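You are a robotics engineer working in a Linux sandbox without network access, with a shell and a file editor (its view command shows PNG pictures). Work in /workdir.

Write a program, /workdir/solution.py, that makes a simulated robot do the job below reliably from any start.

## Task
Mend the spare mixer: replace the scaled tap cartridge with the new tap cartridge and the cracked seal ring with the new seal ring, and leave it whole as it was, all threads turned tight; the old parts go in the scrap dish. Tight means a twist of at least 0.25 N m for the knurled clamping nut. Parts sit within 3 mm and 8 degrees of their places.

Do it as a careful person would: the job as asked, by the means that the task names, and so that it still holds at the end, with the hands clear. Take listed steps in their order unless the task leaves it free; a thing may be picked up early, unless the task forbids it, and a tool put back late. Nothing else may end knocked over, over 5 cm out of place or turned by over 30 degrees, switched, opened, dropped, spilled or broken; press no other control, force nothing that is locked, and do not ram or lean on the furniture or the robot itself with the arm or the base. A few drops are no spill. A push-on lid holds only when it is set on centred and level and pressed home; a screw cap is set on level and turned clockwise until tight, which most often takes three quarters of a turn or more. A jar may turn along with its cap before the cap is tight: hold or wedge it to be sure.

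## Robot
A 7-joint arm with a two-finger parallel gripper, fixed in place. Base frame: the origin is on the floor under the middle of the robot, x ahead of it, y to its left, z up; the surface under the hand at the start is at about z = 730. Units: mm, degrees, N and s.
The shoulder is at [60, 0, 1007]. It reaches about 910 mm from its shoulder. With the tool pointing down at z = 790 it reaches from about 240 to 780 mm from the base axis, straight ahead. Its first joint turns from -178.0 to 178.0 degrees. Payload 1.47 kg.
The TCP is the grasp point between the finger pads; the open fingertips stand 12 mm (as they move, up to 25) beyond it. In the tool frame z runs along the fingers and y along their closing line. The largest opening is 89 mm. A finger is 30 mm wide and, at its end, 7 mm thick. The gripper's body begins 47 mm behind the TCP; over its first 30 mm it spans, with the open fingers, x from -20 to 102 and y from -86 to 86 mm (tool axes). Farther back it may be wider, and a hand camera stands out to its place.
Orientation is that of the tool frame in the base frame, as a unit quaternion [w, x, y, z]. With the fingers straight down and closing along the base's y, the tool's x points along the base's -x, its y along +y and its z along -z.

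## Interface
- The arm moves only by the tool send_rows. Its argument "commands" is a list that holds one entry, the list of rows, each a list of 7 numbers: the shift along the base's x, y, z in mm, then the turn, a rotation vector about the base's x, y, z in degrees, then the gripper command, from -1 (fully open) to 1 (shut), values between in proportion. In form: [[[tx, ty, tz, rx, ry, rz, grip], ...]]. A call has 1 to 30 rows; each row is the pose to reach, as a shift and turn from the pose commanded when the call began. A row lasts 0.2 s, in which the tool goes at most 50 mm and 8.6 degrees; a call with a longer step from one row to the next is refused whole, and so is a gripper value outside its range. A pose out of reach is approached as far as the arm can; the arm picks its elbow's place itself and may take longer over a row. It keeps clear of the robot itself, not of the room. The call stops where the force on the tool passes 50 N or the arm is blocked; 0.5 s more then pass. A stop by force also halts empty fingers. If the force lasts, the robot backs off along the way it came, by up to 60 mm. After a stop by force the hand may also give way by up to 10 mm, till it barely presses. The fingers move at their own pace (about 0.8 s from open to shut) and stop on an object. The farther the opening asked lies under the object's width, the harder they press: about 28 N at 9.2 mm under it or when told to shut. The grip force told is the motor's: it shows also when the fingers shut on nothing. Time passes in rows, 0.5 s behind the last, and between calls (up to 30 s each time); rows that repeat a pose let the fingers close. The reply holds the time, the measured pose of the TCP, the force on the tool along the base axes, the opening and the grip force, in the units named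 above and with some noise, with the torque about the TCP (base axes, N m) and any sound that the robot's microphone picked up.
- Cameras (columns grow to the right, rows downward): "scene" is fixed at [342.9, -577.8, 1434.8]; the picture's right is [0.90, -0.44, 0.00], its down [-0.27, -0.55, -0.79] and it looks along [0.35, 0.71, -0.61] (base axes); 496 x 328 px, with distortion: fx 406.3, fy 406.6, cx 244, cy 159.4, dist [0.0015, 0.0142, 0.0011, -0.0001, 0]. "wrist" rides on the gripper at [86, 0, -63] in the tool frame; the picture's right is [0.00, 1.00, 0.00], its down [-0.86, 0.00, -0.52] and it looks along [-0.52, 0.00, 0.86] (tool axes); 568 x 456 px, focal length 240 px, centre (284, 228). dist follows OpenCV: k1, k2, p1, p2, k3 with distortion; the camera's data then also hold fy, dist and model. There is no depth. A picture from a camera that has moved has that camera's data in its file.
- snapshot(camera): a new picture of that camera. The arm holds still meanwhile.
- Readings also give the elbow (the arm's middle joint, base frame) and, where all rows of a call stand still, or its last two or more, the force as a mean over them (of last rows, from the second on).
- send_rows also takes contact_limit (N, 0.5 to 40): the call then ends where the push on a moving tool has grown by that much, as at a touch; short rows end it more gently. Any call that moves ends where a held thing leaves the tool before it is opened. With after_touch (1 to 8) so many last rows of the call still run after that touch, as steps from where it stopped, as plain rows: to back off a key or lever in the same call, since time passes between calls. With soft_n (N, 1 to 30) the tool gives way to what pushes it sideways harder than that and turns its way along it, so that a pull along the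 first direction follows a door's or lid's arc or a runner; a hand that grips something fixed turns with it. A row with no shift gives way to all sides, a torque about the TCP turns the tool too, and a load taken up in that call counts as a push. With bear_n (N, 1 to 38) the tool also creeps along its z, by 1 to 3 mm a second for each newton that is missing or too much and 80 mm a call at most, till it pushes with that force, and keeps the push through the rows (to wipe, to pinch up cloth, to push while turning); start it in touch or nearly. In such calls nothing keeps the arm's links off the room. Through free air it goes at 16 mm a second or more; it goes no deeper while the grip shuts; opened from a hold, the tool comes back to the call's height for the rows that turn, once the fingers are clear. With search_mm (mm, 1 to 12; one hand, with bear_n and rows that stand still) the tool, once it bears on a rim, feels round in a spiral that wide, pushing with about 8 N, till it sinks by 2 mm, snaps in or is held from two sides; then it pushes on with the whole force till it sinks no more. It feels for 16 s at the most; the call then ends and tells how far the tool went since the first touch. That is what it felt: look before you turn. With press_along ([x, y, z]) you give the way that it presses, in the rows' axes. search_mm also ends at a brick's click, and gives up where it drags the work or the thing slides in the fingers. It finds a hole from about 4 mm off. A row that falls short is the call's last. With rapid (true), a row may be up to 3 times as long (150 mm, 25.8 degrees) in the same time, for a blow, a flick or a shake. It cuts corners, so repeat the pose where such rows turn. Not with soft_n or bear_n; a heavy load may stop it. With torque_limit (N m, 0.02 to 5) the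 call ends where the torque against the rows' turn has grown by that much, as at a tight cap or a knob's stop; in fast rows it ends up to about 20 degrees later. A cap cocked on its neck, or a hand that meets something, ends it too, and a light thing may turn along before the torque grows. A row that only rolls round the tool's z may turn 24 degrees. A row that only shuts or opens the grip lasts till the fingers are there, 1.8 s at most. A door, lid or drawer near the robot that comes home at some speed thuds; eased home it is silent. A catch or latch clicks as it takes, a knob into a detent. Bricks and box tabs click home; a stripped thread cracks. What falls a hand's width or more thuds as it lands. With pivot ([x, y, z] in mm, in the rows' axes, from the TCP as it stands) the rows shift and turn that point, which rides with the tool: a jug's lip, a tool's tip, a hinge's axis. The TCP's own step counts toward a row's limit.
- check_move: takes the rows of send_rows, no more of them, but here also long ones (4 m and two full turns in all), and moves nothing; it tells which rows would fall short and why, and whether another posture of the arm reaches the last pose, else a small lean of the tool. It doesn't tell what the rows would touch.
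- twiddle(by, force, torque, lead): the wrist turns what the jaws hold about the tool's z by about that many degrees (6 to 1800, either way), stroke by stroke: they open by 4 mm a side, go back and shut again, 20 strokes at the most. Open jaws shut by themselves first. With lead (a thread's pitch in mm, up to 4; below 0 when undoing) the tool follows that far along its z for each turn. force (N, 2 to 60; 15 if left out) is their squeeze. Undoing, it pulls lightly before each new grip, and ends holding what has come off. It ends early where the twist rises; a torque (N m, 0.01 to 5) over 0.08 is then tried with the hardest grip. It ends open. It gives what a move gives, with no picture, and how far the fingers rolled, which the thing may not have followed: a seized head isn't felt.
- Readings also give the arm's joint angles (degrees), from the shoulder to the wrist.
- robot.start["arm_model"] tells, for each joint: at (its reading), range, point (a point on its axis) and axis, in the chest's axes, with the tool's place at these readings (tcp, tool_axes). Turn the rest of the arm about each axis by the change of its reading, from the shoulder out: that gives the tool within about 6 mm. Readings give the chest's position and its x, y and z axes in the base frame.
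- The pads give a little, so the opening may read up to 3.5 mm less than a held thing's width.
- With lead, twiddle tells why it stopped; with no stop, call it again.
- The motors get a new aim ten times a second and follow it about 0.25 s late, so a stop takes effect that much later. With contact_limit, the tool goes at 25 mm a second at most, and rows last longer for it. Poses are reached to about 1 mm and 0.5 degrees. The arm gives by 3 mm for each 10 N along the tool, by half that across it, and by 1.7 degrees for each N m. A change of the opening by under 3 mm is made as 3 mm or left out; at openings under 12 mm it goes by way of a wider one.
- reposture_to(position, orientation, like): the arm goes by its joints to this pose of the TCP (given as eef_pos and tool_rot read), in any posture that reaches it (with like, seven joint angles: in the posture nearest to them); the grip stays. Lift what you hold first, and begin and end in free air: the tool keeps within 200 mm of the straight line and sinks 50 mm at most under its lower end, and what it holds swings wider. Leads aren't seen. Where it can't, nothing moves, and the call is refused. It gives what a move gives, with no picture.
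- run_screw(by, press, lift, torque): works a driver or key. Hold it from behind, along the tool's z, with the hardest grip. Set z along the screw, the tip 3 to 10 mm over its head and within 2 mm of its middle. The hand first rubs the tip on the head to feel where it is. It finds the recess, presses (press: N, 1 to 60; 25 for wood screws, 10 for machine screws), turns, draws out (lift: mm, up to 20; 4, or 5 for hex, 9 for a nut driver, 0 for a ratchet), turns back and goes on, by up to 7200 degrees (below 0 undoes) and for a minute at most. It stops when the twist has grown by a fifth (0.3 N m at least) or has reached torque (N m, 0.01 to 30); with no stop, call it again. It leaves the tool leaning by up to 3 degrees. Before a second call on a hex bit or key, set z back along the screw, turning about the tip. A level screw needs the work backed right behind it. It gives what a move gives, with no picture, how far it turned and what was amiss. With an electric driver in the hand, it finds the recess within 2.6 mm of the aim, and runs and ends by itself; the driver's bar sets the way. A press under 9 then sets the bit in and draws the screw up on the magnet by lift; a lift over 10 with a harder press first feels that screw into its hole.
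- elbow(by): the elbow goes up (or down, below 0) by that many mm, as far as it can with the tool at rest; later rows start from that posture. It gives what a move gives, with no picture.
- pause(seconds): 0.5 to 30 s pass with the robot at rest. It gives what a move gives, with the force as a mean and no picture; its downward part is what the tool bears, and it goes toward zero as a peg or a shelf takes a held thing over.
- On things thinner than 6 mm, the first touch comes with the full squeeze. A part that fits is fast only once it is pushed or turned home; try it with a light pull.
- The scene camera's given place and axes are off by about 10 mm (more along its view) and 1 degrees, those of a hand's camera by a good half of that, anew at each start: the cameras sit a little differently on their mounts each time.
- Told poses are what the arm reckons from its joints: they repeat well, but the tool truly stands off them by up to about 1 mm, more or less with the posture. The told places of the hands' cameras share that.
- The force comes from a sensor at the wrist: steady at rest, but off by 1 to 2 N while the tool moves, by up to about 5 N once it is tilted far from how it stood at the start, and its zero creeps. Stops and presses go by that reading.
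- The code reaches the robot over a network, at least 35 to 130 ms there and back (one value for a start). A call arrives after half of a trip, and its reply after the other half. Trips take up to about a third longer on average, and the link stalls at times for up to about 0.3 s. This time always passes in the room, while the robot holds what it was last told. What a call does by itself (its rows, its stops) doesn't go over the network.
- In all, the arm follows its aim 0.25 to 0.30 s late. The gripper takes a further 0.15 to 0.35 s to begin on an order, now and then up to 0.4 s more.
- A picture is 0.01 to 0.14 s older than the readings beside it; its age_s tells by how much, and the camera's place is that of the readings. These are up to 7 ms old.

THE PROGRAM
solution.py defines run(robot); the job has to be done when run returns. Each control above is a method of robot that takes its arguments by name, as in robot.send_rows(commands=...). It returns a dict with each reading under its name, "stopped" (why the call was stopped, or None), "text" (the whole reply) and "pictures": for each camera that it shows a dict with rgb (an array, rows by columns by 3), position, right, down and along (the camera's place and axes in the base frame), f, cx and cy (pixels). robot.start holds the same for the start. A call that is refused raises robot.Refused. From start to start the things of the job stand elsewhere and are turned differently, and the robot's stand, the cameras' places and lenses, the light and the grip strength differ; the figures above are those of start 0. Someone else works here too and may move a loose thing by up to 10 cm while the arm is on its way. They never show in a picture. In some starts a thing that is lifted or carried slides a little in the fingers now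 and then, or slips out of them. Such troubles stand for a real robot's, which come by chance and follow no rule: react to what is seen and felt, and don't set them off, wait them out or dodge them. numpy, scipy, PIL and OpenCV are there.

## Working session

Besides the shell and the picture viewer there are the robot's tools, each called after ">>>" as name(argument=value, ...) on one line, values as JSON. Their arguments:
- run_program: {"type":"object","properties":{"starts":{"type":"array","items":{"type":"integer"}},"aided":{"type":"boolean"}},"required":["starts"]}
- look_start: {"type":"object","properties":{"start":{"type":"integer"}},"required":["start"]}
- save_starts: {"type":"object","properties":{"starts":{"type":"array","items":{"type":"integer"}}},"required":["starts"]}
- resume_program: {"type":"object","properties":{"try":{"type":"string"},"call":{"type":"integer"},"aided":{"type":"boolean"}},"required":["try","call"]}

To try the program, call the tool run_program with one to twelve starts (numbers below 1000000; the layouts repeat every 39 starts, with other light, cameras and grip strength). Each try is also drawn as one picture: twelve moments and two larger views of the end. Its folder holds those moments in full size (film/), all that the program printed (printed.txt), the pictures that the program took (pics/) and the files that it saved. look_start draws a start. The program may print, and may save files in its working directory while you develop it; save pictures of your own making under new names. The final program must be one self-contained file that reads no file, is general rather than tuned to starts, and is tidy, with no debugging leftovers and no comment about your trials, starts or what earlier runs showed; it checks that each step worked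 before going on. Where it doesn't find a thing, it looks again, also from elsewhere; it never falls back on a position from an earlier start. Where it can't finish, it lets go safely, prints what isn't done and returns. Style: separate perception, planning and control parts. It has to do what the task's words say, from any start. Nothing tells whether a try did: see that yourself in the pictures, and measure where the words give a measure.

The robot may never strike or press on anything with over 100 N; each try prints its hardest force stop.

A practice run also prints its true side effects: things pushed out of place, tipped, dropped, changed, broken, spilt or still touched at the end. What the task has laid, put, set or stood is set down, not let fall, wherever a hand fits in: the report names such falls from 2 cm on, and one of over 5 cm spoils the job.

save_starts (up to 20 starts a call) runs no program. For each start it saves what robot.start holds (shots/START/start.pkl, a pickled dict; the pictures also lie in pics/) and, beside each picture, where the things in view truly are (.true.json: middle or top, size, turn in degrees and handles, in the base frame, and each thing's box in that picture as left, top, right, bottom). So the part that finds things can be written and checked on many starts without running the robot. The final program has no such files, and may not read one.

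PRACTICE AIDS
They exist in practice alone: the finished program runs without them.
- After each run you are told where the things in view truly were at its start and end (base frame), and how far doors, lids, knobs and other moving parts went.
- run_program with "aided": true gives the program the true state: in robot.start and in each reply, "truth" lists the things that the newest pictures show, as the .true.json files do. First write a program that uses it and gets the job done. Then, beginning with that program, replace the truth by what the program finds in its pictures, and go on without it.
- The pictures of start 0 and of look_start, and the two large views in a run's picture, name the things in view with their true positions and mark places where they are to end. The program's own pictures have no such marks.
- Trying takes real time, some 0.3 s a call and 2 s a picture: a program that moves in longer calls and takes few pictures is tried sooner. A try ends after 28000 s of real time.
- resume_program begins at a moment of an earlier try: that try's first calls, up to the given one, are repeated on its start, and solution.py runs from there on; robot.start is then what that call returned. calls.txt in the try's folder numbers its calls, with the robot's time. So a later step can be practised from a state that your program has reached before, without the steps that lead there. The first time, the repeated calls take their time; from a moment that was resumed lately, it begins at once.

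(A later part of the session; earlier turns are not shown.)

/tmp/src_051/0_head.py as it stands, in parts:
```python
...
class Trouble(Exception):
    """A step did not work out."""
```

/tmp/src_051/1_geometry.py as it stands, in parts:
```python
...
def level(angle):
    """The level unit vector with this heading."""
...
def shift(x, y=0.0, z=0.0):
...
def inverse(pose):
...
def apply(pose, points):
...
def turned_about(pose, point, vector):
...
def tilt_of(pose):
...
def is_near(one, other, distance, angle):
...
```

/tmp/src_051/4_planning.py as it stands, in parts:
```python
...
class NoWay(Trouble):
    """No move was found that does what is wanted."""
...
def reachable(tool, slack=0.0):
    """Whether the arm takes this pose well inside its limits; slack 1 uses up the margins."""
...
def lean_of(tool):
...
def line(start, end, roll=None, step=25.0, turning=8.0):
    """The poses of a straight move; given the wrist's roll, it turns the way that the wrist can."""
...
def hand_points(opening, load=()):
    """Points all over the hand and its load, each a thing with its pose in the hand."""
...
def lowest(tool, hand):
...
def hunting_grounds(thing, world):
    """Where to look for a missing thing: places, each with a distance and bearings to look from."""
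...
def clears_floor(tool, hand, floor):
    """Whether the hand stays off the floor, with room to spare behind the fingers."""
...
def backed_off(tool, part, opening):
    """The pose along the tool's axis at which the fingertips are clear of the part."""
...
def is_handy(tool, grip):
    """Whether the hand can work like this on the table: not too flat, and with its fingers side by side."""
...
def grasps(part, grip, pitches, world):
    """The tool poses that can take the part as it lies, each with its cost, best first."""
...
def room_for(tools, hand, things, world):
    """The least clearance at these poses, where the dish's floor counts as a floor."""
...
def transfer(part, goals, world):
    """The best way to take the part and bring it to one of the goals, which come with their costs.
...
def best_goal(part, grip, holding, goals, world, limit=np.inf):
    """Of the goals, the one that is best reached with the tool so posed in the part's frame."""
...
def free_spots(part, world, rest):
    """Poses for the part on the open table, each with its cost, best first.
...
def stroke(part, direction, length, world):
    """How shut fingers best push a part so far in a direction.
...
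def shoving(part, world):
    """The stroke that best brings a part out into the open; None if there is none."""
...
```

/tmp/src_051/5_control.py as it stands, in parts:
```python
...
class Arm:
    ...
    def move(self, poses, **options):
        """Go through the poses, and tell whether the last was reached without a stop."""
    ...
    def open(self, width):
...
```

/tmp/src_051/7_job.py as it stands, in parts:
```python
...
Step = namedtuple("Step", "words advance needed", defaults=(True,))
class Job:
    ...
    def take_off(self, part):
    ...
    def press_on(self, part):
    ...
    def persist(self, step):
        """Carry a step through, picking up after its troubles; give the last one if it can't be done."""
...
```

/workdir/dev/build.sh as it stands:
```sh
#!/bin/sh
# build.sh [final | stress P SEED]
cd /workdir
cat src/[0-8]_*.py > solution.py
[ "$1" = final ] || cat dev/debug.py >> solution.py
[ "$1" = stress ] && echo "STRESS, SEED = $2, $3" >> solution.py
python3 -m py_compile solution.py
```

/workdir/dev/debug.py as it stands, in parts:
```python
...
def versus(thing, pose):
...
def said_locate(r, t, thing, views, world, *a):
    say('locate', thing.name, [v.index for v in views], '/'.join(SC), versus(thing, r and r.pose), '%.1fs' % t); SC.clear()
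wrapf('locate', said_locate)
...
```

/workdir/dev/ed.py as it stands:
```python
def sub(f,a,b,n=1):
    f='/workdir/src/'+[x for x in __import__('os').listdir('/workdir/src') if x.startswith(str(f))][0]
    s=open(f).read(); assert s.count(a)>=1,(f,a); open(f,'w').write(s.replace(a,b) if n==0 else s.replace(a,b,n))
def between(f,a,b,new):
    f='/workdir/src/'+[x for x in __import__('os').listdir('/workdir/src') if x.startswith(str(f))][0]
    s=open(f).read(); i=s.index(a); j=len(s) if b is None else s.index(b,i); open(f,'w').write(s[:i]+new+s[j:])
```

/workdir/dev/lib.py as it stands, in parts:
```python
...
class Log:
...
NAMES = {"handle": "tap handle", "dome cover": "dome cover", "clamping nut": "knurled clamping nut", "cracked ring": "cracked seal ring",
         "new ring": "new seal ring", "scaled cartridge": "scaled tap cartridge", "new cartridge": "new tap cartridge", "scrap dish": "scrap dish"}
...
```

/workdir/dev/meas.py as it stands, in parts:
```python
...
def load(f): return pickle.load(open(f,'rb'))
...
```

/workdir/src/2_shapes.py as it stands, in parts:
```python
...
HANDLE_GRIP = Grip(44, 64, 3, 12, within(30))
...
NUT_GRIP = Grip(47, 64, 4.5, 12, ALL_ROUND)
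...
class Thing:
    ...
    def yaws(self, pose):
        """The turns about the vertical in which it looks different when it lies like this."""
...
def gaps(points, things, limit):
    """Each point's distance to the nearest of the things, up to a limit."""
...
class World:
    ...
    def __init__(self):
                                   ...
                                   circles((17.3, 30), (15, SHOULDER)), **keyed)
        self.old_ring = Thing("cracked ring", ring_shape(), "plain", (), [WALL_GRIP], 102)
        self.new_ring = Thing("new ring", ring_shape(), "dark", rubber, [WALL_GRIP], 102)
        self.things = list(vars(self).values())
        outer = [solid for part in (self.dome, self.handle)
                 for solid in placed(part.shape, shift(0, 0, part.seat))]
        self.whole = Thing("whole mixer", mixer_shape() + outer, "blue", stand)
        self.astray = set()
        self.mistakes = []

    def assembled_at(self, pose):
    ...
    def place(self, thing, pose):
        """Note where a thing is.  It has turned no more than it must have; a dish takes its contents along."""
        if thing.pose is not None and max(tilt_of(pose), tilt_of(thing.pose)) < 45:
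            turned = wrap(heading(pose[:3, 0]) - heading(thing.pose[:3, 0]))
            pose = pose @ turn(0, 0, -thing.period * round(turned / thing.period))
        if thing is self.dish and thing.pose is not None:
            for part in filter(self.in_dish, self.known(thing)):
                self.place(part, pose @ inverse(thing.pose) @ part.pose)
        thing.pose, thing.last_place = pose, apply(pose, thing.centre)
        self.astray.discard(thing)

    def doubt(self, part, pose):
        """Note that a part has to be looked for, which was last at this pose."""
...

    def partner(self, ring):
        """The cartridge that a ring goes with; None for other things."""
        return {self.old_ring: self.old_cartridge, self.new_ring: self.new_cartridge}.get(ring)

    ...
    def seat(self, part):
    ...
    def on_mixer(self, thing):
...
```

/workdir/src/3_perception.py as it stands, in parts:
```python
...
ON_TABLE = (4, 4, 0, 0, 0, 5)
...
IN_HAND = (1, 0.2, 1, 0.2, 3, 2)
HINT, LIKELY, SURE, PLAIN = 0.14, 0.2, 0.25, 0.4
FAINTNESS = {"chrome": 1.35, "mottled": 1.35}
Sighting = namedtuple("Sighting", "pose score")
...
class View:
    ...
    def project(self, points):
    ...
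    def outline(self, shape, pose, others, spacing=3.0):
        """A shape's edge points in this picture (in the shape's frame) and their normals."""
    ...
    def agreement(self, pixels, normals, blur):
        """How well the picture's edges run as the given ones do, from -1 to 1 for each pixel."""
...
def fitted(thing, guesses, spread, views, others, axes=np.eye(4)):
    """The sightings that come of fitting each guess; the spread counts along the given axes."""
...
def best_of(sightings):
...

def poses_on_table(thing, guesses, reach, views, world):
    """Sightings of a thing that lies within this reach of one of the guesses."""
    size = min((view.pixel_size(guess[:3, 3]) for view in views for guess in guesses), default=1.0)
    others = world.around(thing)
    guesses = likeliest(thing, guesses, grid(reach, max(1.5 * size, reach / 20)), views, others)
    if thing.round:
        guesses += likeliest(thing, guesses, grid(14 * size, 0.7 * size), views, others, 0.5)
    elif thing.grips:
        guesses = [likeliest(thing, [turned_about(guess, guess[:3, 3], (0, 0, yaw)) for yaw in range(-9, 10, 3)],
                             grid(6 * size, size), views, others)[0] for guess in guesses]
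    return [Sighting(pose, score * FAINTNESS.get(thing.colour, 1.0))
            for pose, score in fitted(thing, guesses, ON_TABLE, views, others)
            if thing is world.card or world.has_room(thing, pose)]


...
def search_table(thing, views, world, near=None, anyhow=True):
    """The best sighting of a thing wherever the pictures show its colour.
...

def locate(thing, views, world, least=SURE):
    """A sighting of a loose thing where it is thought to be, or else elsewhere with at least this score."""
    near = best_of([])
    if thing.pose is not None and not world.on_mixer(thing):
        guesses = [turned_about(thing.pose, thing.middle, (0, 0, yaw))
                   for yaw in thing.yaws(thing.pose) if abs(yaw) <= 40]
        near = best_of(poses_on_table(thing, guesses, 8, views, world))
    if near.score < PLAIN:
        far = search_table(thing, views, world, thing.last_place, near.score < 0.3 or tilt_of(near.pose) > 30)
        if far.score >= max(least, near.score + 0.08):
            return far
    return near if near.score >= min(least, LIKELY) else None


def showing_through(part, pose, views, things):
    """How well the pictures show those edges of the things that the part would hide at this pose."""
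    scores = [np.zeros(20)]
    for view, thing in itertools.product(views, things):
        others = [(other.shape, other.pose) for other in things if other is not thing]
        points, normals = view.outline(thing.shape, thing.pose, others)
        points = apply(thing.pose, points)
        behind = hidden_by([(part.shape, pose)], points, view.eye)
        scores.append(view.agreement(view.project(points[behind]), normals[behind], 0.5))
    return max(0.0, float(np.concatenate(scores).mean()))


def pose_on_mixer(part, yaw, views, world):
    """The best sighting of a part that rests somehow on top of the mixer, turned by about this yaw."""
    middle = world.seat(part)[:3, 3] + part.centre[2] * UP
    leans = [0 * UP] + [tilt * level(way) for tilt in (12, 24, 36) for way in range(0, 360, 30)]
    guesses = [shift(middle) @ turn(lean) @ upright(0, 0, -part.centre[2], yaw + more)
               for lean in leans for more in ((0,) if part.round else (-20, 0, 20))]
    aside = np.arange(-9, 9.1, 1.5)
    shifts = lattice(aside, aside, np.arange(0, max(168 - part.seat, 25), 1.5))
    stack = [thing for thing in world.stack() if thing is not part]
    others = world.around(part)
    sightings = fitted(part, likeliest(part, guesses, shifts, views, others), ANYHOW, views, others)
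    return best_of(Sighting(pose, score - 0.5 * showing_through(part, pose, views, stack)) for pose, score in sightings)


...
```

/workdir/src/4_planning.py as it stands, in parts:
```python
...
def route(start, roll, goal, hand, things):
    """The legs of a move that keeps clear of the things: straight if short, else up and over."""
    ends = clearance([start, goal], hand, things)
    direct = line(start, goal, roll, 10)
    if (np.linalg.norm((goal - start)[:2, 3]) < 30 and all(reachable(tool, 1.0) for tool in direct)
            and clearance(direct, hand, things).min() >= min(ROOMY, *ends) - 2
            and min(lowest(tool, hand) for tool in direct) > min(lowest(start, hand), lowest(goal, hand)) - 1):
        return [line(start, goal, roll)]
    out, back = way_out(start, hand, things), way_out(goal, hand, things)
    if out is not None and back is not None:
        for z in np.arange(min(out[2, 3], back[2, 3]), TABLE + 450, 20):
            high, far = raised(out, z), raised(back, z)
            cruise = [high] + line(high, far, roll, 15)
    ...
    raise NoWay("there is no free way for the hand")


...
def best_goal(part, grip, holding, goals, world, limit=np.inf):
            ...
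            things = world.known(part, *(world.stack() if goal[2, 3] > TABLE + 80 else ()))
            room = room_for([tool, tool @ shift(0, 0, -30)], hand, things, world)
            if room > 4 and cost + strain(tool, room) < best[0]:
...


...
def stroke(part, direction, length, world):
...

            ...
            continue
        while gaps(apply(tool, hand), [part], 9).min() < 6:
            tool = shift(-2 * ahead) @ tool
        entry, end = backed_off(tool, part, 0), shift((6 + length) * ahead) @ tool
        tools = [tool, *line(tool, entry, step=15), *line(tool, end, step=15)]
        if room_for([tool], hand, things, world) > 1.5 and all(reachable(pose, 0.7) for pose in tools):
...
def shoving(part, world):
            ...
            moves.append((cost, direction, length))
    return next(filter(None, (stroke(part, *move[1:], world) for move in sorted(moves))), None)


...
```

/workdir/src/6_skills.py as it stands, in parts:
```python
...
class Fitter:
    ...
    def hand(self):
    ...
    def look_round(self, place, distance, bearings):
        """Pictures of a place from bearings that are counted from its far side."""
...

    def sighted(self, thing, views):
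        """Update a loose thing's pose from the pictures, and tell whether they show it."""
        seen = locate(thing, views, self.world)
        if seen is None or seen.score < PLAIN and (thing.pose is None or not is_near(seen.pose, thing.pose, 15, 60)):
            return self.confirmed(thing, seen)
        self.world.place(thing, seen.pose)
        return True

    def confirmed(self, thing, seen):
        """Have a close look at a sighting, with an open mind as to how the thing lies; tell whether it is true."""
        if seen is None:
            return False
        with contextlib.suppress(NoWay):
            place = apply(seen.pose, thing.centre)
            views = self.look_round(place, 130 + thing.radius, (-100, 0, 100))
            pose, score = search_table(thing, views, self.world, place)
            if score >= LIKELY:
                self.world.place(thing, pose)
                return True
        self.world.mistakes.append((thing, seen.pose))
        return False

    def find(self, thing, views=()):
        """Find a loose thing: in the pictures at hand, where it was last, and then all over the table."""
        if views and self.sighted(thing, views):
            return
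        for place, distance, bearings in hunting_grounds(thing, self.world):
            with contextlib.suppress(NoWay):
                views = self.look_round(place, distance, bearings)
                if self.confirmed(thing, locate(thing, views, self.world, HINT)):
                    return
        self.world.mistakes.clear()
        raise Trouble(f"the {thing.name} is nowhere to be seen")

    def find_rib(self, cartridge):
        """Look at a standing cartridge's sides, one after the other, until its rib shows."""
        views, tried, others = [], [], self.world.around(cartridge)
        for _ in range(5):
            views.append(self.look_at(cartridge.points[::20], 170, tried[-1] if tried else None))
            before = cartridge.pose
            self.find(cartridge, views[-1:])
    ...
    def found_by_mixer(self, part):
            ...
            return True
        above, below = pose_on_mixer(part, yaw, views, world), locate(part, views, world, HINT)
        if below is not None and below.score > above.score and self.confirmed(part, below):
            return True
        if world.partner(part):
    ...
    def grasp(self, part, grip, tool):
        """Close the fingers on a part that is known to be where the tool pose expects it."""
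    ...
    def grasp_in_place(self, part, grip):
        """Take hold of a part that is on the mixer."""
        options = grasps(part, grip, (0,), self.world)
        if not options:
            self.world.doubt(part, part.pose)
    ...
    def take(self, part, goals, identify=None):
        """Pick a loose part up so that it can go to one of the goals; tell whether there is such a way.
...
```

```bash
cd /workdir; cat > tmp/a.py <<'E'
import pickle,numpy as np
np.set_printoptions(precision=2,suppress=True,linewidth=200)
D=[x for k in (0,1) for x in pickle.load(open(f'/workdir/tmp/feat{k}.pkl','rb')) if x[4]>0.4]
lab=np.array([x[1] for x in D]); tilt=np.array([x[2] for x in D]); sc=np.array([x[3] for x in D]); F=np.array([x[5] for x in D])
hub=F[:,0]/(F[:,1]+10); lev=F[:,2]/(F[:,3]+10); dot=F[:,4]/(F[:,5]+5)
for k in (0,90,180):
    m=abs(tilt-k)<20; T=m&(lab==1); X=m&(lab==0)&(sc>0.2)
    print('tilt',k,'true',T.sum(),'false',X.sum())
    for n,f in (('score',sc),('hub',hub),('lever',lev),('dots',dot),('grey',F[:,6]),('red',F[:,7]),('blue',F[:,8]),('chrome',F[:,9]),('min',np.minimum(sc,2.2*hub)),('geo',1.35*np.sqrt(hub.clip(0)*lev.clip(0)))):
        print('  %-6s'%n,'true',np.percentile(f[T],[0,5,25,50,95]),'false',np.percentile(f[X],[5,50,75,90,97,100]))
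E
python3 tmp/a.py
```

```text
tilt 0 true 124 false 56
  score  true [0.27 0.4  0.45 0.56 0.69] false [0.21 0.25 0.29 0.35 0.39 0.4 ]
  hub    true [0.17 0.2  0.3  0.37 0.48] false [0.   0.08 0.13 0.25 0.34 0.38]
  lever  true [-0.    0.    0.26  0.33  0.53] false [0.02 0.22 0.3  0.34 0.39 0.45]
  dots   true [-0.    0.    0.38  0.51  0.64] false [0.01 0.15 0.32 0.35 0.41 0.42]
  grey   true [0.37 0.46 0.54 0.6  0.81] false [0.   0.3  0.54 0.68 0.84 1.  ]
  red    true [0. 0. 0. 0. 0.] false [0.   0.   0.   0.03 0.87 0.95]
  blue   true [0.   0.   0.01 0.02 0.06] false [0.   0.   0.   0.04 0.17 0.31]
  chrome true [0.67 0.84 1.05 1.17 1.61] false [0.   0.55 0.99 1.28 1.67 2.  ]
  min    true [0.27 0.37 0.44 0.55 0.69] false [0.   0.18 0.23 0.25 0.31 0.33]
  geo    true [0.   0.   0.38 0.47 0.62] false [0.   0.15 0.21 0.25 0.28 0.28]
tilt 90 true 31 false 128
  score  true [0.25 0.27 0.36 0.5  0.64] false [0.21 0.26 0.31 0.36 0.42 0.58]
  hub    true [0.16 0.17 0.26 0.28 0.45] false [-0.01  0.1   0.15  0.25  0.3   0.36]
  lever  true [0.15 0.16 0.32 0.41 0.6 ] false [0.   0.13 0.3  0.35 0.4  0.47]
  dots   true [-0.01  0.01  0.11  0.28  0.44] false [-0.    0.28  0.42  0.52  0.57  0.58]
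  grey   true [0.09 0.16 0.27 0.33 0.51] false [0.   0.13 0.4  0.81 0.99 1.  ]
  red    true [0. 0. 0. 0. 0.] false [0.   0.   0.   0.33 0.91 0.99]
  blue   true [0.   0.   0.   0.   0.01] false [0.   0.   0.02 0.09 0.16 0.28]
  chrome true [0.17 0.3  0.48 0.57 0.93] false [0.   0.22 0.77 1.59 1.97 2.  ]
  min    true [0.25 0.27 0.36 0.5  0.64] false [-0.01  0.21  0.26  0.32  0.35  0.58]
  geo    true [0.26 0.28 0.33 0.46 0.67] false [0.   0.12 0.19 0.26 0.29 0.33]
tilt 180 true 32 false 49
  score  true [0.42 0.45 0.54 0.56 0.67] false [0.2  0.25 0.29 0.31 0.43 0.45]
  hub    true [0.27 0.29 0.37 0.42 0.53] false [-0.01  0.09  0.17  0.29  0.4   0.4 ]
  lever  true [0.18 0.24 0.36 0.4  0.54] false [-0.    0.25  0.31  0.39  0.41  0.51]
  dots   true [0.05 0.28 0.4  0.45 0.51] false [-0.01  0.02  0.05  0.09  0.15  0.22]
  grey   true [0.47 0.48 0.52 0.6  0.72] false [0.   0.17 0.31 0.59 0.67 0.74]
  red    true [0. 0. 0. 0. 0.] false [0.   0.   0.34 0.69 0.88 0.91]
  blue   true [0.   0.   0.   0.   0.05] false [0.   0.   0.01 0.11 0.26 0.3 ]
  chrome true [0.87 0.88 0.97 1.12 1.39] false [0.   0.24 0.62 1.15 1.29 1.47]
  min    true [0.42 0.45 0.54 0.56 0.67] false [-0.02  0.2   0.23  0.28  0.43  0.45]
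  geo    true [0.37 0.41 0.51 0.52 0.64] false [0.   0.18 0.21 0.26 0.29 0.31]
```

```bash
cd /workdir; cat >> tmp/a.py <<'E'
print()
m=sc/1.35
a=((F[:,0]+8*m)/(F[:,1]+8)).clip(0.001); b=((F[:,2]+8*m)/(F[:,3]+8)).clip(0.001)
r=np.minimum(a,b)/np.maximum(a,b); R=lambda v,l,h:((v-l)/(h-l)).clip(0,1)
col=1-R(F[:,7]+F[:,8],0.1,0.4); gr=R(F[:,9],0.0,0.25)
T=lab==1; X=(lab==0)
for n,f in (('score',sc),('geo',1.35*np.sqrt(a*b)),('harm',1.35*2*a*b/(a+b)),('min1.7',1.7*np.minimum(a,b)),('min(sc,2min)',np.minimum(sc,2*np.minimum(a,b))),('+col',np.minimum(sc,2*np.minimum(a,b))*col),('+gr',np.minimum(sc,2*np.minimum(a,b))*gr),('+col+gr',np.minimum(sc,2*np.minimum(a,b))*col*gr)):
    print('%-13s'%n,'true',np.sort(f[T])[[0,1,3,8,20]],'false',np.sort(f[X])[::-1][[0,1,3,8,20,40]])
f=np.minimum(sc,2*np.minimum(a,b))*col*gr
print([(D[i][0],round(tilt[i]),round(f[i],2)) for i in np.argsort(-f*X)[:8]])
E
python3 tmp/a.py | tail -9
```

```text
score         true [0.25 0.27 0.27 0.33 0.41] false [0.58 0.48 0.45 0.41 0.37 0.32]
geo           true [0.17 0.29 0.31 0.35 0.4 ] false [0.63 0.49 0.43 0.38 0.34 0.31]
harm          true [0.09 0.28 0.3  0.33 0.38] false [0.63 0.49 0.43 0.36 0.33 0.29]
min1.7        true [0.06 0.27 0.29 0.33 0.39] false [0.73 0.6  0.51 0.4  0.33 0.28]
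min(sc,2min)  true [0.08 0.25 0.27 0.32 0.41] false [0.58 0.48 0.41 0.38 0.32 0.28]
+col          true [0.08 0.25 0.27 0.32 0.41] false [0.58 0.48 0.41 0.38 0.32 0.27]
+gr           true [0.08 0.17 0.27 0.32 0.41] false [0.58 0.48 0.41 0.38 0.31 0.25]
+col+gr       true [0.08 0.17 0.27 0.32 0.41] false [0.58 0.48 0.41 0.38 0.31 0.25]
[('051_start79:285', 90, np.float64(0.58)), ('051_start79:285', 90, np.float64(0.48)), ('044_start5:488', 90, np.float64(0.44)), ('051_start78:179', 90, np.float64(0.41)), ('050_start8:59', 180, np.float64(0.41)), ('050_start8:59', 180, np.float64(0.41)), ('051_start79:285', 90, np.float64(0.4)), ('042_start73:38', 90, np.float64(0.39))]
```

```bash
cd /workdir; cat >> tmp/a.py <<'E'
print()
for p in (0.05,0.1,0.15):
  a=((F[:,0]+10*p)/(F[:,1]+10)).clip(0.001); b=((F[:,2]+10*p)/(F[:,3]+10)).clip(0.001)
  g=np.minimum(sc,1.35*np.sqrt(a*b)); both=(F[:,1]>25)&(F[:,3]>25)
  for n,f in (('geo',g),('+col',g*col),('+col+gr',g*col*gr)):
    print(p,'%-8s'%n,'true',np.sort(f[T])[[0,1,3,8,20]],'false',np.sort(f[X])[::-1][[0,1,3,8,20,40]],'| both seen: true',np.sort(f[T&both])[[0,1,3,8]],'false',np.sort(f[X&both])[::-1][[0,1,3,8,20]])
print('score both seen', np.sort(sc[X&both])[::-1][[0,1,3,8,20]])
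E
python3 tmp/a.py | tail -10
```

```text
0.05 geo      true [0.14 0.15 0.16 0.17 0.27] false [0.34 0.31 0.3  0.29 0.27 0.23] | both seen: true [0.14 0.25 0.27 0.33] false [0.34 0.31 0.3  0.29 0.26]
0.05 +col     true [0.14 0.15 0.16 0.17 0.27] false [0.31 0.3  0.29 0.28 0.25 0.21] | both seen: true [0.14 0.25 0.27 0.33] false [0.31 0.3  0.29 0.27 0.25]
0.05 +col+gr  true [0.14 0.15 0.16 0.17 0.27] false [0.31 0.29 0.29 0.27 0.23 0.19] | both seen: true [0.14 0.17 0.27 0.33] false [0.31 0.29 0.28 0.26 0.22]
0.1 geo      true [0.15 0.21 0.22 0.25 0.29] false [0.35 0.32 0.32 0.3  0.28 0.25] | both seen: true [0.15 0.25 0.28 0.34] false [0.35 0.32 0.31 0.3  0.28]
0.1 +col     true [0.15 0.21 0.22 0.25 0.29] false [0.32 0.32 0.31 0.29 0.26 0.23] | both seen: true [0.15 0.25 0.28 0.34] false [0.32 0.31 0.3  0.28 0.25]
0.1 +col+gr  true [0.15 0.17 0.21 0.25 0.29] false [0.32 0.32 0.31 0.28 0.25 0.2 ] | both seen: true [0.15 0.17 0.28 0.34] false [0.32 0.31 0.3  0.27 0.23]
0.15 geo      true [0.16 0.25 0.27 0.3  0.34] false [0.35 0.35 0.33 0.32 0.29 0.26] | both seen: true [0.16 0.25 0.28 0.34] false [0.35 0.34 0.33 0.31 0.29]
0.15 +col     true [0.16 0.25 0.27 0.3  0.34] false [0.35 0.34 0.33 0.31 0.28 0.25] | both seen: true [0.16 0.25 0.28 0.34] false [0.34 0.33 0.31 0.29 0.26]
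0.15 +col+gr  true [0.16 0.17 0.26 0.3  0.34] false [0.35 0.34 0.33 0.3  0.27 0.23] | both seen: true [0.16 0.17 0.28 0.34] false [0.34 0.33 0.31 0.29 0.24]
score both seen [0.4  0.4  0.38 0.36 0.31]
```

```bash
cd /workdir; cat > tmp/e.py <<'E'
exec(open('/workdir/dev/ed.py').read())
sub(3,'HINT, LIKELY, SURE, PLAIN = 0.14, 0.2, 0.25, 0.4','HINT, LIKELY, SURE, CONVINCING, PLAIN = 0.14, 0.2, 0.25, 0.33, 0.4')
sub(3,'''def poses_on_table(''','''def wholeness(thing, pose, views, others):
    """How well both of a thing's main solids show: some straight edge may pass for one of them."""
    product = 1.0
    for index in (0, 1):
        rest, scores = thing.shape[:index] + thing.shape[index + 1:], [np.full(10, 0.15)]
        for view in views:
            points, normals = view.outline([thing.shape[index]], pose, [(rest, pose), *others])
            scores.append(view.agreement(view.project(apply(pose, points)), normals, 0.5))
        product *= max(0.0, np.concatenate(scores).mean())
    return np.sqrt(product)


def poses_on_table(''')
sub(3,'''    return [Sighting(pose, score * FAINTNESS.get(thing.colour, 1.0))
            for pose, score in fitted(thing, guesses, ON_TABLE, views, others)
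''','''    sightings = fitted(thing, guesses, ON_TABLE, views, others)
    if thing is world.handle:
        sightings = [Sighting(pose, min(score, wholeness(thing, pose, views, others))) for pose, score in sightings]
    return [Sighting(pose, score * FAINTNESS.get(thing.colour, 1.0)) for pose, score in sightings
''')
between(3,'def locate(','def showing_through','''def locate(thing, views, world, least=SURE):
    """Sightings of a loose thing, best first: where it is thought to be, and elsewhere with at least this score."""
    near = far = best_of([])
    if thing.pose is not None and not world.on_mixer(thing):
        guesses = [turned_about(thing.pose, thing.middle, (0, 0, yaw))
                   for yaw in thing.yaws(thing.pose) if abs(yaw) <= 40]
        near = best_of(poses_on_table(thing, guesses, 8, views, world))
    if near.score < PLAIN:
        far = search_table(thing, views, world, thing.last_place, near.score < 0.3 or tilt_of(near.pose) > 30)
    return [far] * int(far.score >= max(least, near.score + 0.08)) + [near] * int(near.score >= min(least, LIKELY))


''')
sub(3,'for tilt in (12, 24, 36) for way','for tilt in (12, 24, 36, 48) for way')
between(6,'    def sighted(','    def find_rib(','''    def sighted(self, thing, views):
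        """Update a loose thing's pose from the pictures, and tell whether they show it."""
        for seen in locate(thing, views, self.world):
            if seen.score >= PLAIN or thing.pose is not None and is_near(seen.pose, thing.pose, 15, 60):
                self.world.place(thing, seen.pose)
                return True
            if self.confirmed(thing, seen):
                return True
        return False

    def confirmed(self, thing, seen):
        """Have a close look at a sighting, with an open mind as to how the thing lies; tell whether it convinces."""
        world, place = self.world, apply(seen.pose, thing.centre)
        with contextlib.suppress(NoWay):
            closer = search_table(thing, self.look_round(place, 130 + thing.radius, (-100, 0, 100)), world, place)
            if closer.score >= CONVINCING:
                world.place(thing, closer.pose)
                return True
            world.leads.setdefault(thing, []).append(closer)
        world.mistakes.append((thing, seen.pose))
        return False

    def find(self, thing, views=()):
        """Find a loose thing: in the pictures at hand, where it was last, and then all over the table.

        If no sighting convinces, the best one has to do.
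        """
        world = self.world
        if views and self.sighted(thing, views):
            return
        for place, distance, bearings in hunting_grounds(thing, world):
            with contextlib.suppress(NoWay):
                views = self.look_round(place, distance, bearings)
                if any(self.confirmed(thing, seen) for seen in locate(thing, views, world, HINT)):
                    return
        world.mistakes.clear()
        pose, score = best_of(world.leads.pop(thing, []))
        if score < LIKELY:
            raise Trouble(f"the {thing.name} is nowhere to be seen")
        world.place(thing, pose)

''')
sub(6,'''        above, below = pose_on_mixer(part, yaw, views, world), locate(part, views, world, HINT)
        if below is not None and below.score > above.score and self.confirmed(part, below):
''','''        above, below = pose_on_mixer(part, yaw, views, world), best_of(locate(part, views, world, HINT))
        if below.score > above.score and self.confirmed(part, below):
''')
sub(2,'''        self.mistakes = []
''','''        self.mistakes, self.leads = [], {}
''')
sub(2,'''        self.astray.discard(thing)
''','''        self.astray.discard(thing)
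        self.leads.pop(thing, None)
''')
sub(2,'''    def partner(self''','''    def supposing(self, part, pose):
        """Copies of a part and of the world, in which it has this pose."""
        moved, world = copy.copy(part), copy.copy(self)
        moved.pose, world.things = pose, [moved if thing is part else thing for thing in self.things]
        return moved, world

    def partner(self''')
sub(4,'''    direct = line(start, goal, roll, 10)
''','''    if ends[1] < -3:
        raise NoWay("there is no room for the hand")
    direct = line(start, goal, roll, 10)
''')
sub(4,'''room_for([tool, tool @ shift(0, 0, -30)], hand''','''room_for([tool, tool @ shift(0, 0, -30), shift(0, 0, 30) @ tool], hand''')
sub(4,'''        while gaps(apply(tool, hand), [part], 9).min() < 6:
            tool = shift(-2 * ahead) @ tool
        entry, end = backed_off(tool, part, 0), shift((6 + length) * ahead) @ tool
''','''        end = shift(length * ahead) @ tool
        while (gap := gaps(apply(tool, hand), [part], 9).min()) < 6:
            end = shift(length * ahead) @ tool if gap < 0 else end
            tool = shift(-2 * ahead) @ tool
        entry = backed_off(tool, part, 0)
''')
sub(4,'''    return next(filter(None, (stroke(part, *move[1:], world) for move in sorted(moves))), None)
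''','''    moves = [move[1:] for move in sorted(moves)]

    def frees(move):
        moved, then = world.supposing(part, shift(move[1] * level(move[0])) @ part.pose)
        return any(grasps(moved, grip, grip.moving, then) for grip in part.grips)
    strokes = (stroke(part, *move, world) for move in itertools.chain(filter(frees, moves), moves))
    return next(filter(None, strokes), None)
''')
sub(6,'''        options = grasps(part, grip, (0,), self.world)
''','''        options = grasps(part, grip, (0,), self.world) or grasps(part, grip, grip.moving, self.world)
''')
s=open('/workdir/dev/debug.py').read()
s=s.replace("versus(thing, r and r.pose)","versus(thing, r[0].pose if r else None)")
open('/workdir/dev/debug.py','w').write(s)
E
python3 tmp/e.py; grep -n "locate(" src/*.py | cut -c1-140; python3 --version; cat > tmp/a.py <<'E'
exec(open('/workdir/dev/lib.py').read())
for run,cs in (('052_start12',[380,382,384]),('052_start12',[389,391,393]),('052_start33',[40,42,44]),('052_start28',[382,384,386]),('051_start45',[294,296,298]),('051_start82',[302,304,306]),('051_start45',[35,37,39])):
    L=Log(run); cs=[c for c in L.E if cs[0]-1<=c<=cs[-1]][-3:]; w=L.world(cs[-1]); t=w.handle; V=[L.view(c,w) for c in cs]; t.pose=None
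    s=search_table(t,V,w); print(run,cs,apply(s.pose,t.centre),round(tilt_of(s.pose)),'%.2f'%s.score,V[-1].truth[NAMES[t.name]]['centre'])
L=Log('052_start28'); w=L.world(388); t0=time.time(); r=shoving(w.handle,w); print(r[1][:3,3],(r[2]-r[1])[:3,3],lean_of(r[1]),time.time()-t0)
L=Log('052_start17'); w=L.world(93); t=w.nut; t.pose=pose_on_mixer(t,0,[L.view(c,w) for c in (87,89,91)],w).pose; print(t.pose[:3,2])
print(len(grasps(t,NUT_GRIP,(0,),w)),[(round(c),round(lean_of(x))) for c,x in grasps(t,NUT_GRIP,NUT_GRIP.moving,w)][:5])
L=Log('052_start33'); w=L.world(38); t=w.handle; s=pose_on_mixer(t,-90,[L.view(c,w) for c in (34,36,38)],w); print(s.score,apply(s.pose,t.centre),tilt_of(s.pose)); t.pose=s.pose
print(len(grasps(t,HANDLE_GRIP,(0,),w)),[(round(c),round(lean_of(x))) for c,x in grasps(t,HANDLE_GRIP,NUT_GRIP.moving,w)][:5])
E
python3 tmp/a.py
```

```text
src/3_perception.py:379:def locate(thing, views, world, least=SURE):
src/6_skills.py:89:        for seen in locate(thing, views, self.world):
src/6_skills.py:120:                if any(self.confirmed(thing, seen) for seen in locate(thing, views, world, HINT)):
src/6_skills.py:174:        above, below = pose_on_mixer(part, yaw, views, world), best_of(locate(part, views, world, HINT))
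Python 3.13.15
052_start12 [380, 382, 384] [646.93  -9.34 743.  ] 180 0.32 [284.0, 38.0, 747.0]
052_start12 [389, 391, 393] [646.16  -9.95 743.  ] 180 0.26 [284.0, 38.0, 747.0]
052_start33 [40, 42, 44] [215.4  200.62 746.04] 90 0.25 [670.0, 18.0, 869.0]
052_start28 [382, 384, 386] [815.28  19.59 743.  ] 180 0.51 [815.0, 19.0, 743.0]
051_start45 [294, 296, 298] [ 303.65 -389.67  743.  ] 0 0.38 [301.0, -389.0, 743.0]
051_start82 [302, 304, 306] [523.91  63.67 743.  ] 0 0.48 [523.0, 63.0, 743.0]
051_start45 [35, 37, 39] [ 599.09 -169.02  746.04] 90 0.52 [599.0, -169.0, 747.0]
[816.17 -45.84 764.11] [ 0. 72.  0.] 25.0 10.394103527069092
[-0.61 -0.03  0.79]
0 [(7, 7), (7, 8), (13, 23), (31, 10), (32, 11)]
0.11269858771116084 [672.24  13.98 873.18] 21.377711796385334
10 [(9, 6), (10, 9), (11, 6), (12, 9), (15, 24)]
```

```bash
cd /workdir; cat dev/exp.py; ls dev tmp/*.py | head -80 | tr '\n' ' '
```

```text
# exp.py RUN CALL script.py : solution.py = program + overlay + beliefs of that moment + script (def exp(job, fitter, arm, world))
import sys,os,pickle,glob,numpy as np
run,call,script=sys.argv[1],int(sys.argv[2]),sys.argv[3]
L=pickle.load(open(f'/workdir/runs/{run}/log.pkl','rb')); e=[x for x in L if x['call']<=call][-1]; nxt=[x for x in L if x['call']>=call][0]
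os.system('/workdir/dev/build.sh')
t=lambda a: None if a is None else np.round(a,5).tolist()
state=dict(mount=t(L[-1]['mount']),table=t(e['table']),poses={n:t(p) for n,p in nxt['poses'].items()})
open('/workdir/solution.py','a').write(f'''
STATE={state!r}
{open(script).read()}
def T(*names):
    DBG['job'].fitter.look()
    a=DBG['job'].arm
    say('  tcp',a.tool[:3,3],'w',a.width,'F',a.force,[(n.split()[0],t.get('centre'),t['yaw'],t.get('tilt')) for n,t in DBG['truth'].items() if any(k in n for k in names)])
def _run(robot):
    robot.start=dict(robot.start); robot.start['pictures']=robot.snapshot(camera='wrist')['pictures']
    job=Job(robot); f=job.fitter; f.camera.mount=np.array(STATE['mount']); f.camera.table_colour=np.float32(STATE['table']); f.first_picture=None
    for t in job.world.things:
        p=STATE['poses'][t.name]
        if p is not None: t.pose=np.array(p); t.last_place=t.middle
    job.arm.grip=1.0 if robot.start['gripper_force']>10 else 1-2*job.arm.width/89
    exp(job,f,job.arm,job.world)
''')
tmp/a.py tmp/c.py tmp/cams.py tmp/e.py tmp/mont.py tmp/p1.py  dev: base.py bench.py bench2.py bench3.py bench4.py bench5.py build.sh debug.py e1.py e10.py e11.py e12.py e13.py e14.py e15.py e16.py e17.py e18.py e19.py e2.py e20.py e21.py e22.py e23.py e24.py e3.py e4.py e5.py e6.py e7.py e8.py e9.py ed.py exp.py fake.py feat.py lay.py layouts.pkl lib.py meas.py mklay.py mt.py oldlib.py plan.py plan2.py plan3.py rings.py show.py slips.py src_035 sum.sh t1.py t10.py t11.py t12.py t13.py t14.py t15.py t16.py t17.py t18.py t19.py t2.py t3.py t4.py t5.py t6.py t7.py t8.py t9.py x1.py 
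```

```bash
cd /workdir; cat > tmp/x1.py <<'E'
def exp(job,f,arm,world):
    world.doubt(world.nut, world.seat(world.nut)@shift(0,0,30)); job.nut_threaded=False
    print(job.persist(Step('nut',lambda: job.take_off(world.nut)))); T('nut','cartridge','ring')
E
python3 dev/exp.py 052_start17 85 tmp/x1.py
```

```text
(no output)
```

>>> resume_program(try="052_start17", call=85, aided=true)

```text
start 17: the program ran to its end; ended at 200 s after 0 calls; force stops 0; side effects: none; picture: runs/053_start17/film.png
truly, at the start (base frame, mm): new tap cartridge middle [602.0, 104.0, 764.0], turned 37.0 degrees; new seal ring middle [413.0, -3.0, 734.0], turned 76.0 degrees; dome cover middle [615.0, -42.0, 854.0], turned -90.0 degrees; tap handle middle [615.0, -81.0, 889.0], turned -90.0 degrees; scrap dish top [481.0, -257.0, 734.0], turned -110.0 degrees
truly, at the end (base frame, mm): new tap cartridge middle [602.0, 104.0, 764.0], turned 37.0 degrees; new seal ring middle [413.0, -3.0, 734.0], turned 76.0 degrees; knurled clamping nut middle [605.0, -43.0, 875.0], turned 153.0 degrees; dome cover middle [615.0, 233.0, 750.0], turned -60.0 degrees; tap handle middle [485.0, 142.0, 743.0], turned 60.0 degrees; scaled tap cartridge middle [614.0, -42.0, 856.0], turned -89.0 degrees; cracked seal ring middle [615.0, -42.0, 836.0], turned -90.0 degrees; scrap dish top [481.0, -257.0, 734.0], turned -110.0 degrees; tap leaflet middle [803.0, -26.0, 863.0], turned -96.0 degrees; scrap dish middle [481.0, -257.0, 744.0], turned -110.0 degrees
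CRASH Traceback (most recent call last):
  File "solution.py", line 2548, in run
    try: _run(Spy(robot))
              ~~~^^^^^^^
  File "solution.py", line 2457, in __init__
    s.see(r.start); s.rng = np.random.default_rng(int(np.asarray(r.start['pictures']['wrist']['rgb']).sum()) + SEED)
                                                                 ~~~~~~~~~~~~~~~~~~~^^^^^^^^^
KeyError: 'wrist'
```

```bash
cd /workdir; d=$(ls -d runs/* | tail -1); cut -c1-220 $d/trace.txt | head -40
```

```text
   0  CRASH Traceback (most recent call last):
  File "solution.py", line 2548, in run
    try: _run(Spy(robot))
              ~~~^^^^^^^
  File "solution.py", line 2457, in __init__
    s.see(r.start); s.rng = np.random.default_rng(int(np.asarray(r.start['pictures']['wrist']['rgb']).sum()) + SEED)
                                                                 ~~~~~~~~~~~~~~~~~~~^^^^^^^^^
KeyError: 'wrist'

   0  cpu 0 s, mem 82 MB
```

```bash
cd /workdir; sed -i "s/int(np.asarray(r.start\['pictures'\]\['wrist'\]\['rgb'\]).sum())/int(np.asarray(r.start['pictures'].get('wrist', {'rgb': 0})['rgb']).sum())/" dev/debug.py; python3 dev/exp.py 052_start17 85 tmp/x1.py
```

```text
(no output)
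```

>>> resume_program(try="052_start17", call=85, aided=true)

```text
start 17: the program ran to its end; ended at 246 s after 22 calls; force stops 0; side effects: none; picture: runs/054_start17/film.png
truly, at the start (base frame, mm): new tap cartridge middle [602.0, 104.0, 764.0], turned 37.0 degrees; new seal ring middle [413.0, -3.0, 734.0], turned 76.0 degrees; dome cover middle [615.0, -42.0, 854.0], turned -90.0 degrees; tap handle middle [615.0, -81.0, 889.0], turned -90.0 degrees; scrap dish top [481.0, -257.0, 734.0], turned -110.0 degrees
truly, at the end (base frame, mm): new tap cartridge middle [602.0, 104.0, 764.0], turned 37.0 degrees; new seal ring middle [413.0, -3.0, 734.0], turned 76.0 degrees; knurled clamping nut middle [416.0, 232.0, 754.0], turned 30.0 degrees; dome cover middle [615.0, 233.0, 750.0], turned -60.0 degrees; tap handle middle [485.0, 142.0, 743.0], turned 60.0 degrees; scaled tap cartridge middle [614.0, -43.0, 856.0], turned -89.0 degrees; cracked seal ring middle [615.0, -42.0, 836.0], turned -90.0 degrees; scrap dish top [481.0, -257.0, 734.0], turned -110.0 degrees
None
```

```bash
cd /workdir; d=$(ls -d runs/* | tail -1); cut -c1-220 $d/trace.txt | head -40
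```

```text
   1  take_off clamping nut
   1   found_by_mixer clamping nut
   7    on mixer clamping nut [3, 5, 7] 0.54 [605.2 -42.8 874.2] yaw 35 tilt 38 | err [ 0.2  0.2 -0.8] truth yaw 153 tilt 38 3.3s
   7    locate clamping nut [3, 5, 7] 0.04/0.08/0.04 none 3.5s
   7   grasp clamping nut
  11    held w 46.8 [597.2 -43.6 889.6] lean 7 j7 -8/-5
  13   put
  13   put
  15    hold kept 0.43 [415.5 232.9 833.3] yaw -77 tilt 90 | err [ 0.5 -1.1  0.3] truth yaw 27 tilt 91
  18      * send_rows {'contact_limit': 3} [407.4 246.9 757.2] F [ 0.   0.5 -0.5] w 46.8 j7 151 stopped in row 11: touch
  21     locate clamping nut [21] 0.58 [416.2 232.  753.4] yaw 120 tilt 90 | err [ 0.2  0.  -0.6] truth yaw 30 tilt 90 0.2s
  22    tcp [392.3 274.5 788.9] w 64.3 F [-0.5  0.  -0.6] [('new', [602.0, 104.0, 764.0], 37.0, 0), ('new', [413.0, -3.0, 734.0], 76.0, 0), ('knurled', [416.0, 232.0, 754.0], 30.0, 90), ('scaled', [614.0, -43.0, 856.0], 
  22  cpu 8 s, mem 182 MB
```

```bash
cd /workdir; cat > tmp/a.py <<'E'
exec(open('/workdir/dev/lib.py').read())
L=Log('054_start17'); e=L.E[15]; w=L.world(15); t=w.nut; hold=e['load'][0][1]; h=inverse(hold); print(h)
goals=free_spots(t,w,t.standing); hand=hand_points(NUT_GRIP.opening)
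print(len(goals),best_goal(t,NUT_GRIP,h,goals,w))
for c,g in goals[:12]:
    T=g@h; print(round(c),is_handy(T,NUT_GRIP),reachable(T,0.3),clears_floor(T,hand,730),'%.1f'%lowest(T,hand),'%.1f'%(apply(T, hand)[:, 2] - 8 * (hand[:, 2] < -30)).min())
E
python3 tmp/a.py
```

```text
[[-0.71  0.    0.71 -3.12]
 [ 0.    1.    0.   -0.08]
 [-0.71  0.   -0.71 28.56]
 [ 0.    0.    0.    1.  ]]
300 (inf, None)
30 True True False 726.2 718.2
30 True True False 726.2 718.2
30 True True False 726.2 718.2
30 True True False 726.2 718.2
30 True True False 726.2 718.2
30 True True False 726.2 718.2
30 True False False 726.2 718.2
30 True True False 726.2 718.2
30 True False False 726.2 718.2
30 True True False 726.2 718.2
30 True True False 726.2 718.2
30 True True False 726.2 718.2
```

```bash
cd /workdir; cat > tmp/e.py <<'E'
exec(open('/workdir/dev/ed.py').read())
between(6,'    def grasp_in_place(','    def take(','''    def grasp_in_place(self, part, grip):
        """Take hold of a part that is on the mixer: along its axis, unless it leans too far for that."""
        world = self.world
        plans = ((grip, tool) for _, tool in grasps(part, grip, (0,), world))
        slanting = (transfer(part, free_spots(part, world, rest), world) for rest in part.rests)
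        plan = next(filter(None, itertools.chain(plans, slanting if tilt_of(part.pose) > 10 else ())), None)
        if plan is None:
            world.doubt(part, part.pose)
            raise Trouble(f"the hand can't get at the {part.name}")
        self.grasp(part, *plan)

''')
E
python3 tmp/e.py; python3 dev/exp.py 052_start17 85 tmp/x1.py
```

```text
(no output)
```

>>> resume_program(try="052_start17", call=85, aided=true)

```text
start 17: the program ran to its end; ended at 245 s after 22 calls; force stops 0; side effects: none; picture: runs/055_start17/film.png
truly, at the start (base frame, mm): new tap cartridge middle [602.0, 104.0, 764.0], turned 37.0 degrees; new seal ring middle [413.0, -3.0, 734.0], turned 76.0 degrees; dome cover middle [615.0, -42.0, 854.0], turned -90.0 degrees; tap handle middle [615.0, -81.0, 889.0], turned -90.0 degrees; scrap dish top [481.0, -257.0, 734.0], turned -110.0 degrees
truly, at the end (base frame, mm): new seal ring middle [413.0, -3.0, 734.0], turned 76.0 degrees; knurled clamping nut middle [490.0, -61.0, 742.0], turned -111.0 degrees; tap handle middle [485.0, 142.0, 743.0], turned 60.0 degrees; scaled tap cartridge middle [614.0, -42.0, 856.0], turned -89.0 degrees; cracked seal ring middle [615.0, -42.0, 836.0], turned -90.0 degrees; scrap dish top [481.0, -257.0, 734.0], turned -110.0 degrees; scrap dish middle [481.0, -257.0, 744.0], turned -110.0 degrees; tap leaflet middle [803.0, -26.0, 863.0], turned -96.0 degrees
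None
```

```bash
cd /workdir; d=$(ls -d runs/* | tail -1); cut -c1-150 $d/trace.txt | head -40; cat > tmp/x1.py <<'E'
def exp(job,f,arm,world):
    world.doubt(world.handle, world.handle.pose); job.nut_threaded=False
    print(job.persist(Step('h',lambda: job.press_on(world.handle)))); T('handle')
E
python3 dev/exp.py 052_start28 386 tmp/x1.py
```

```text
   1  take_off clamping nut
   1   found_by_mixer clamping nut
   7    on mixer clamping nut [3, 5, 7] 0.54 [605.3 -42.8 874.4] yaw 37 tilt 38 | err [ 0.3  0.2 -0.6] truth yaw 153 tilt 38 3.0s
   7    locate clamping nut [3, 5, 7] 0.04/0.07/0.04 none 3.3s
   7   transfer w 47 lean 8 roll -8 0.4s
   7   grasp clamping nut
  11    held w 46.4 [593.1 -43.4 887. ] lean 8 j7 -10/-8
  13   put
  15    hold SLID [-0.   0.4  6.2] 0.44 [490.9 -73.2 815.5] yaw -91 tilt 12 | err [ 0.9 -6.2 -6.5] truth yaw -112 tilt 1 BADEST
  18      * send_rows {'contact_limit': 3} [491.  -59.3 762.7] F [-0.9 -0.1  0.4] w 46.4 j7 -39 stopped in row 12: touch
  21     locate clamping nut [21] 0.42 [490.7 -61.3 741.5] yaw -93 tilt 0 | err [ 0.7 -0.3 -0.5] truth yaw -111 tilt 0 0.1s
  22    tcp [490.6 -34.8 789.8] w 64.0 F [-0.1  0.2  0.1] [('new', [602.0, 104.0, 764.0], 37.0, 0), ('new', [413.0, -3.0, 734.0], 76.0, 0), ('knurled'
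  22  cpu 8 s, mem 183 MB
```

>>> resume_program(try="052_start28", call=386, aided=true)

```text
start 28: the program ran to its end; ended at 1026 s after 1 calls; force stops 0; side effects: none; picture: runs/056_start28/film.png
truly, at the start (base frame, mm): new tap cartridge middle [694.0, 270.0, 764.0], turned 38.0 degrees; new seal ring middle [636.0, 6.0, 734.0], turned 111.0 degrees; dome cover middle [715.0, 58.0, 854.0], turned -90.0 degrees; tap handle middle [715.0, 19.0, 889.0], turned -90.0 degrees; scrap dish top [700.0, -193.0, 734.0], turned -127.0 degrees
truly, at the end (base frame, mm): new tap cartridge middle [714.0, 58.0, 856.0], turned -88.0 degrees; dome cover middle [715.0, 58.0, 854.0], turned -90.0 degrees; tap handle middle [815.0, 19.0, 743.0], turned -103.0 degrees; scaled tap cartridge middle [692.0, -204.0, 768.0], turned 112.0 degrees; cracked seal ring middle [693.0, -204.0, 738.0], turned 113.0 degrees; scrap dish top [700.0, -192.0, 734.0], turned -127.0 degrees; tap leaflet middle [948.0, 15.0, 863.0], turned -83.0 degrees; scrap dish middle [700.0, -192.0, 744.0], turned -127.0 degrees
CRASH   world.doubt(world.handle, world.handle.pose); job.nut_threaded=False
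    ~~~~~~~~~~~^^^^^^^^^^^^^^^^^^^^^^^^^^^^^^^^^
  File "solution.py", line 544, in doubt
    self.place(part, pose)
    ~~~~~~~~~~^^^^^^^^^^^^
  File "solution.py", line 538, in place
    thing.pose, thing.last_place = pose, apply(pose, thing.centre)
                                         ~~~~~^^^^^^^^^^^^^^^^^^^^
  File "solution.py", line 72, in apply
    return np.asarray(points, float) @ pose[:3, :3].T + pose[:3, 3]
                                       ~~~~^^^^^^^^
TypeError: 'NoneType' object is not subscriptable
```

```bash
cd /workdir; d=$(ls -d runs/* | tail -1); grep -vE "transfer None|  take |elbow" $d/trace.txt | sed -E 's/ +/ /g' | cut -c1-170 | head -70
```

```text
 1 CRASH Traceback (most recent call last):
 File "solution.py", line 2551, in run
 try: _run(Spy(robot))
 ~~~~^^^^^^^^^^^^
 File "solution.py", line 2573, in _run
 exp(job,f,job.arm,job.world)
 ~~~^^^^^^^^^^^^^^^^^^^^^^^^^
 File "solution.py", line 2559, in exp
 world.doubt(world.handle, world.handle.pose); job.nut_threaded=False
 ~~~~~~~~~~~^^^^^^^^^^^^^^^^^^^^^^^^^^^^^^^^^
 File "solution.py", line 544, in doubt
 self.place(part, pose)
 ~~~~~~~~~~^^^^^^^^^^^^
 File "solution.py", line 538, in place
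 thing.pose, thing.last_place = pose, apply(pose, thing.centre)
 ~~~~~^^^^^^^^^^^^^^^^^^^^
 File "solution.py", line 72, in apply
 return np.asarray(points, float) @ pose[:3, :3].T + pose[:3, 3]
 ~~~~^^^^^^^^
TypeError: 'NoneType' object is not subscriptable

 1 cpu 0 s, mem 90 MB
```

```bash
cd /workdir; python3 dev/exp.py 052_start28 387 tmp/x1.py
```

```text
(no output)
```

>>> resume_program(try="052_start28", call=386, aided=true)

```text
start 28: the program ran to its end; ended at 3392 s after 750 calls; force stops 0; side effects: none; picture: runs/057_start28/film.png
truly, at the start (base frame, mm): new tap cartridge middle [694.0, 270.0, 764.0], turned 38.0 degrees; new seal ring middle [636.0, 6.0, 734.0], turned 111.0 degrees; dome cover middle [715.0, 58.0, 854.0], turned -90.0 degrees; tap handle middle [715.0, 19.0, 889.0], turned -90.0 degrees; scrap dish top [700.0, -193.0, 734.0], turned -127.0 degrees
truly, at the end (base frame, mm): new tap cartridge middle [714.0, 58.0, 856.0], turned -88.0 degrees; dome cover middle [715.0, 58.0, 854.0], turned -90.0 degrees; tap handle middle [805.0, 36.0, 743.0], turned -126.0 degrees; scaled tap cartridge middle [692.0, -204.0, 768.0], turned 112.0 degrees; cracked seal ring middle [693.0, -204.0, 738.0], turned 113.0 degrees; scrap dish top [700.0, -192.0, 734.0], turned -127.0 degrees; tap leaflet middle [953.0, 14.0, 863.0], turned -84.0 degrees; scrap dish middle [700.0, -192.0, 744.0], turned -127.0 degrees
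the arm does not get where it should
```

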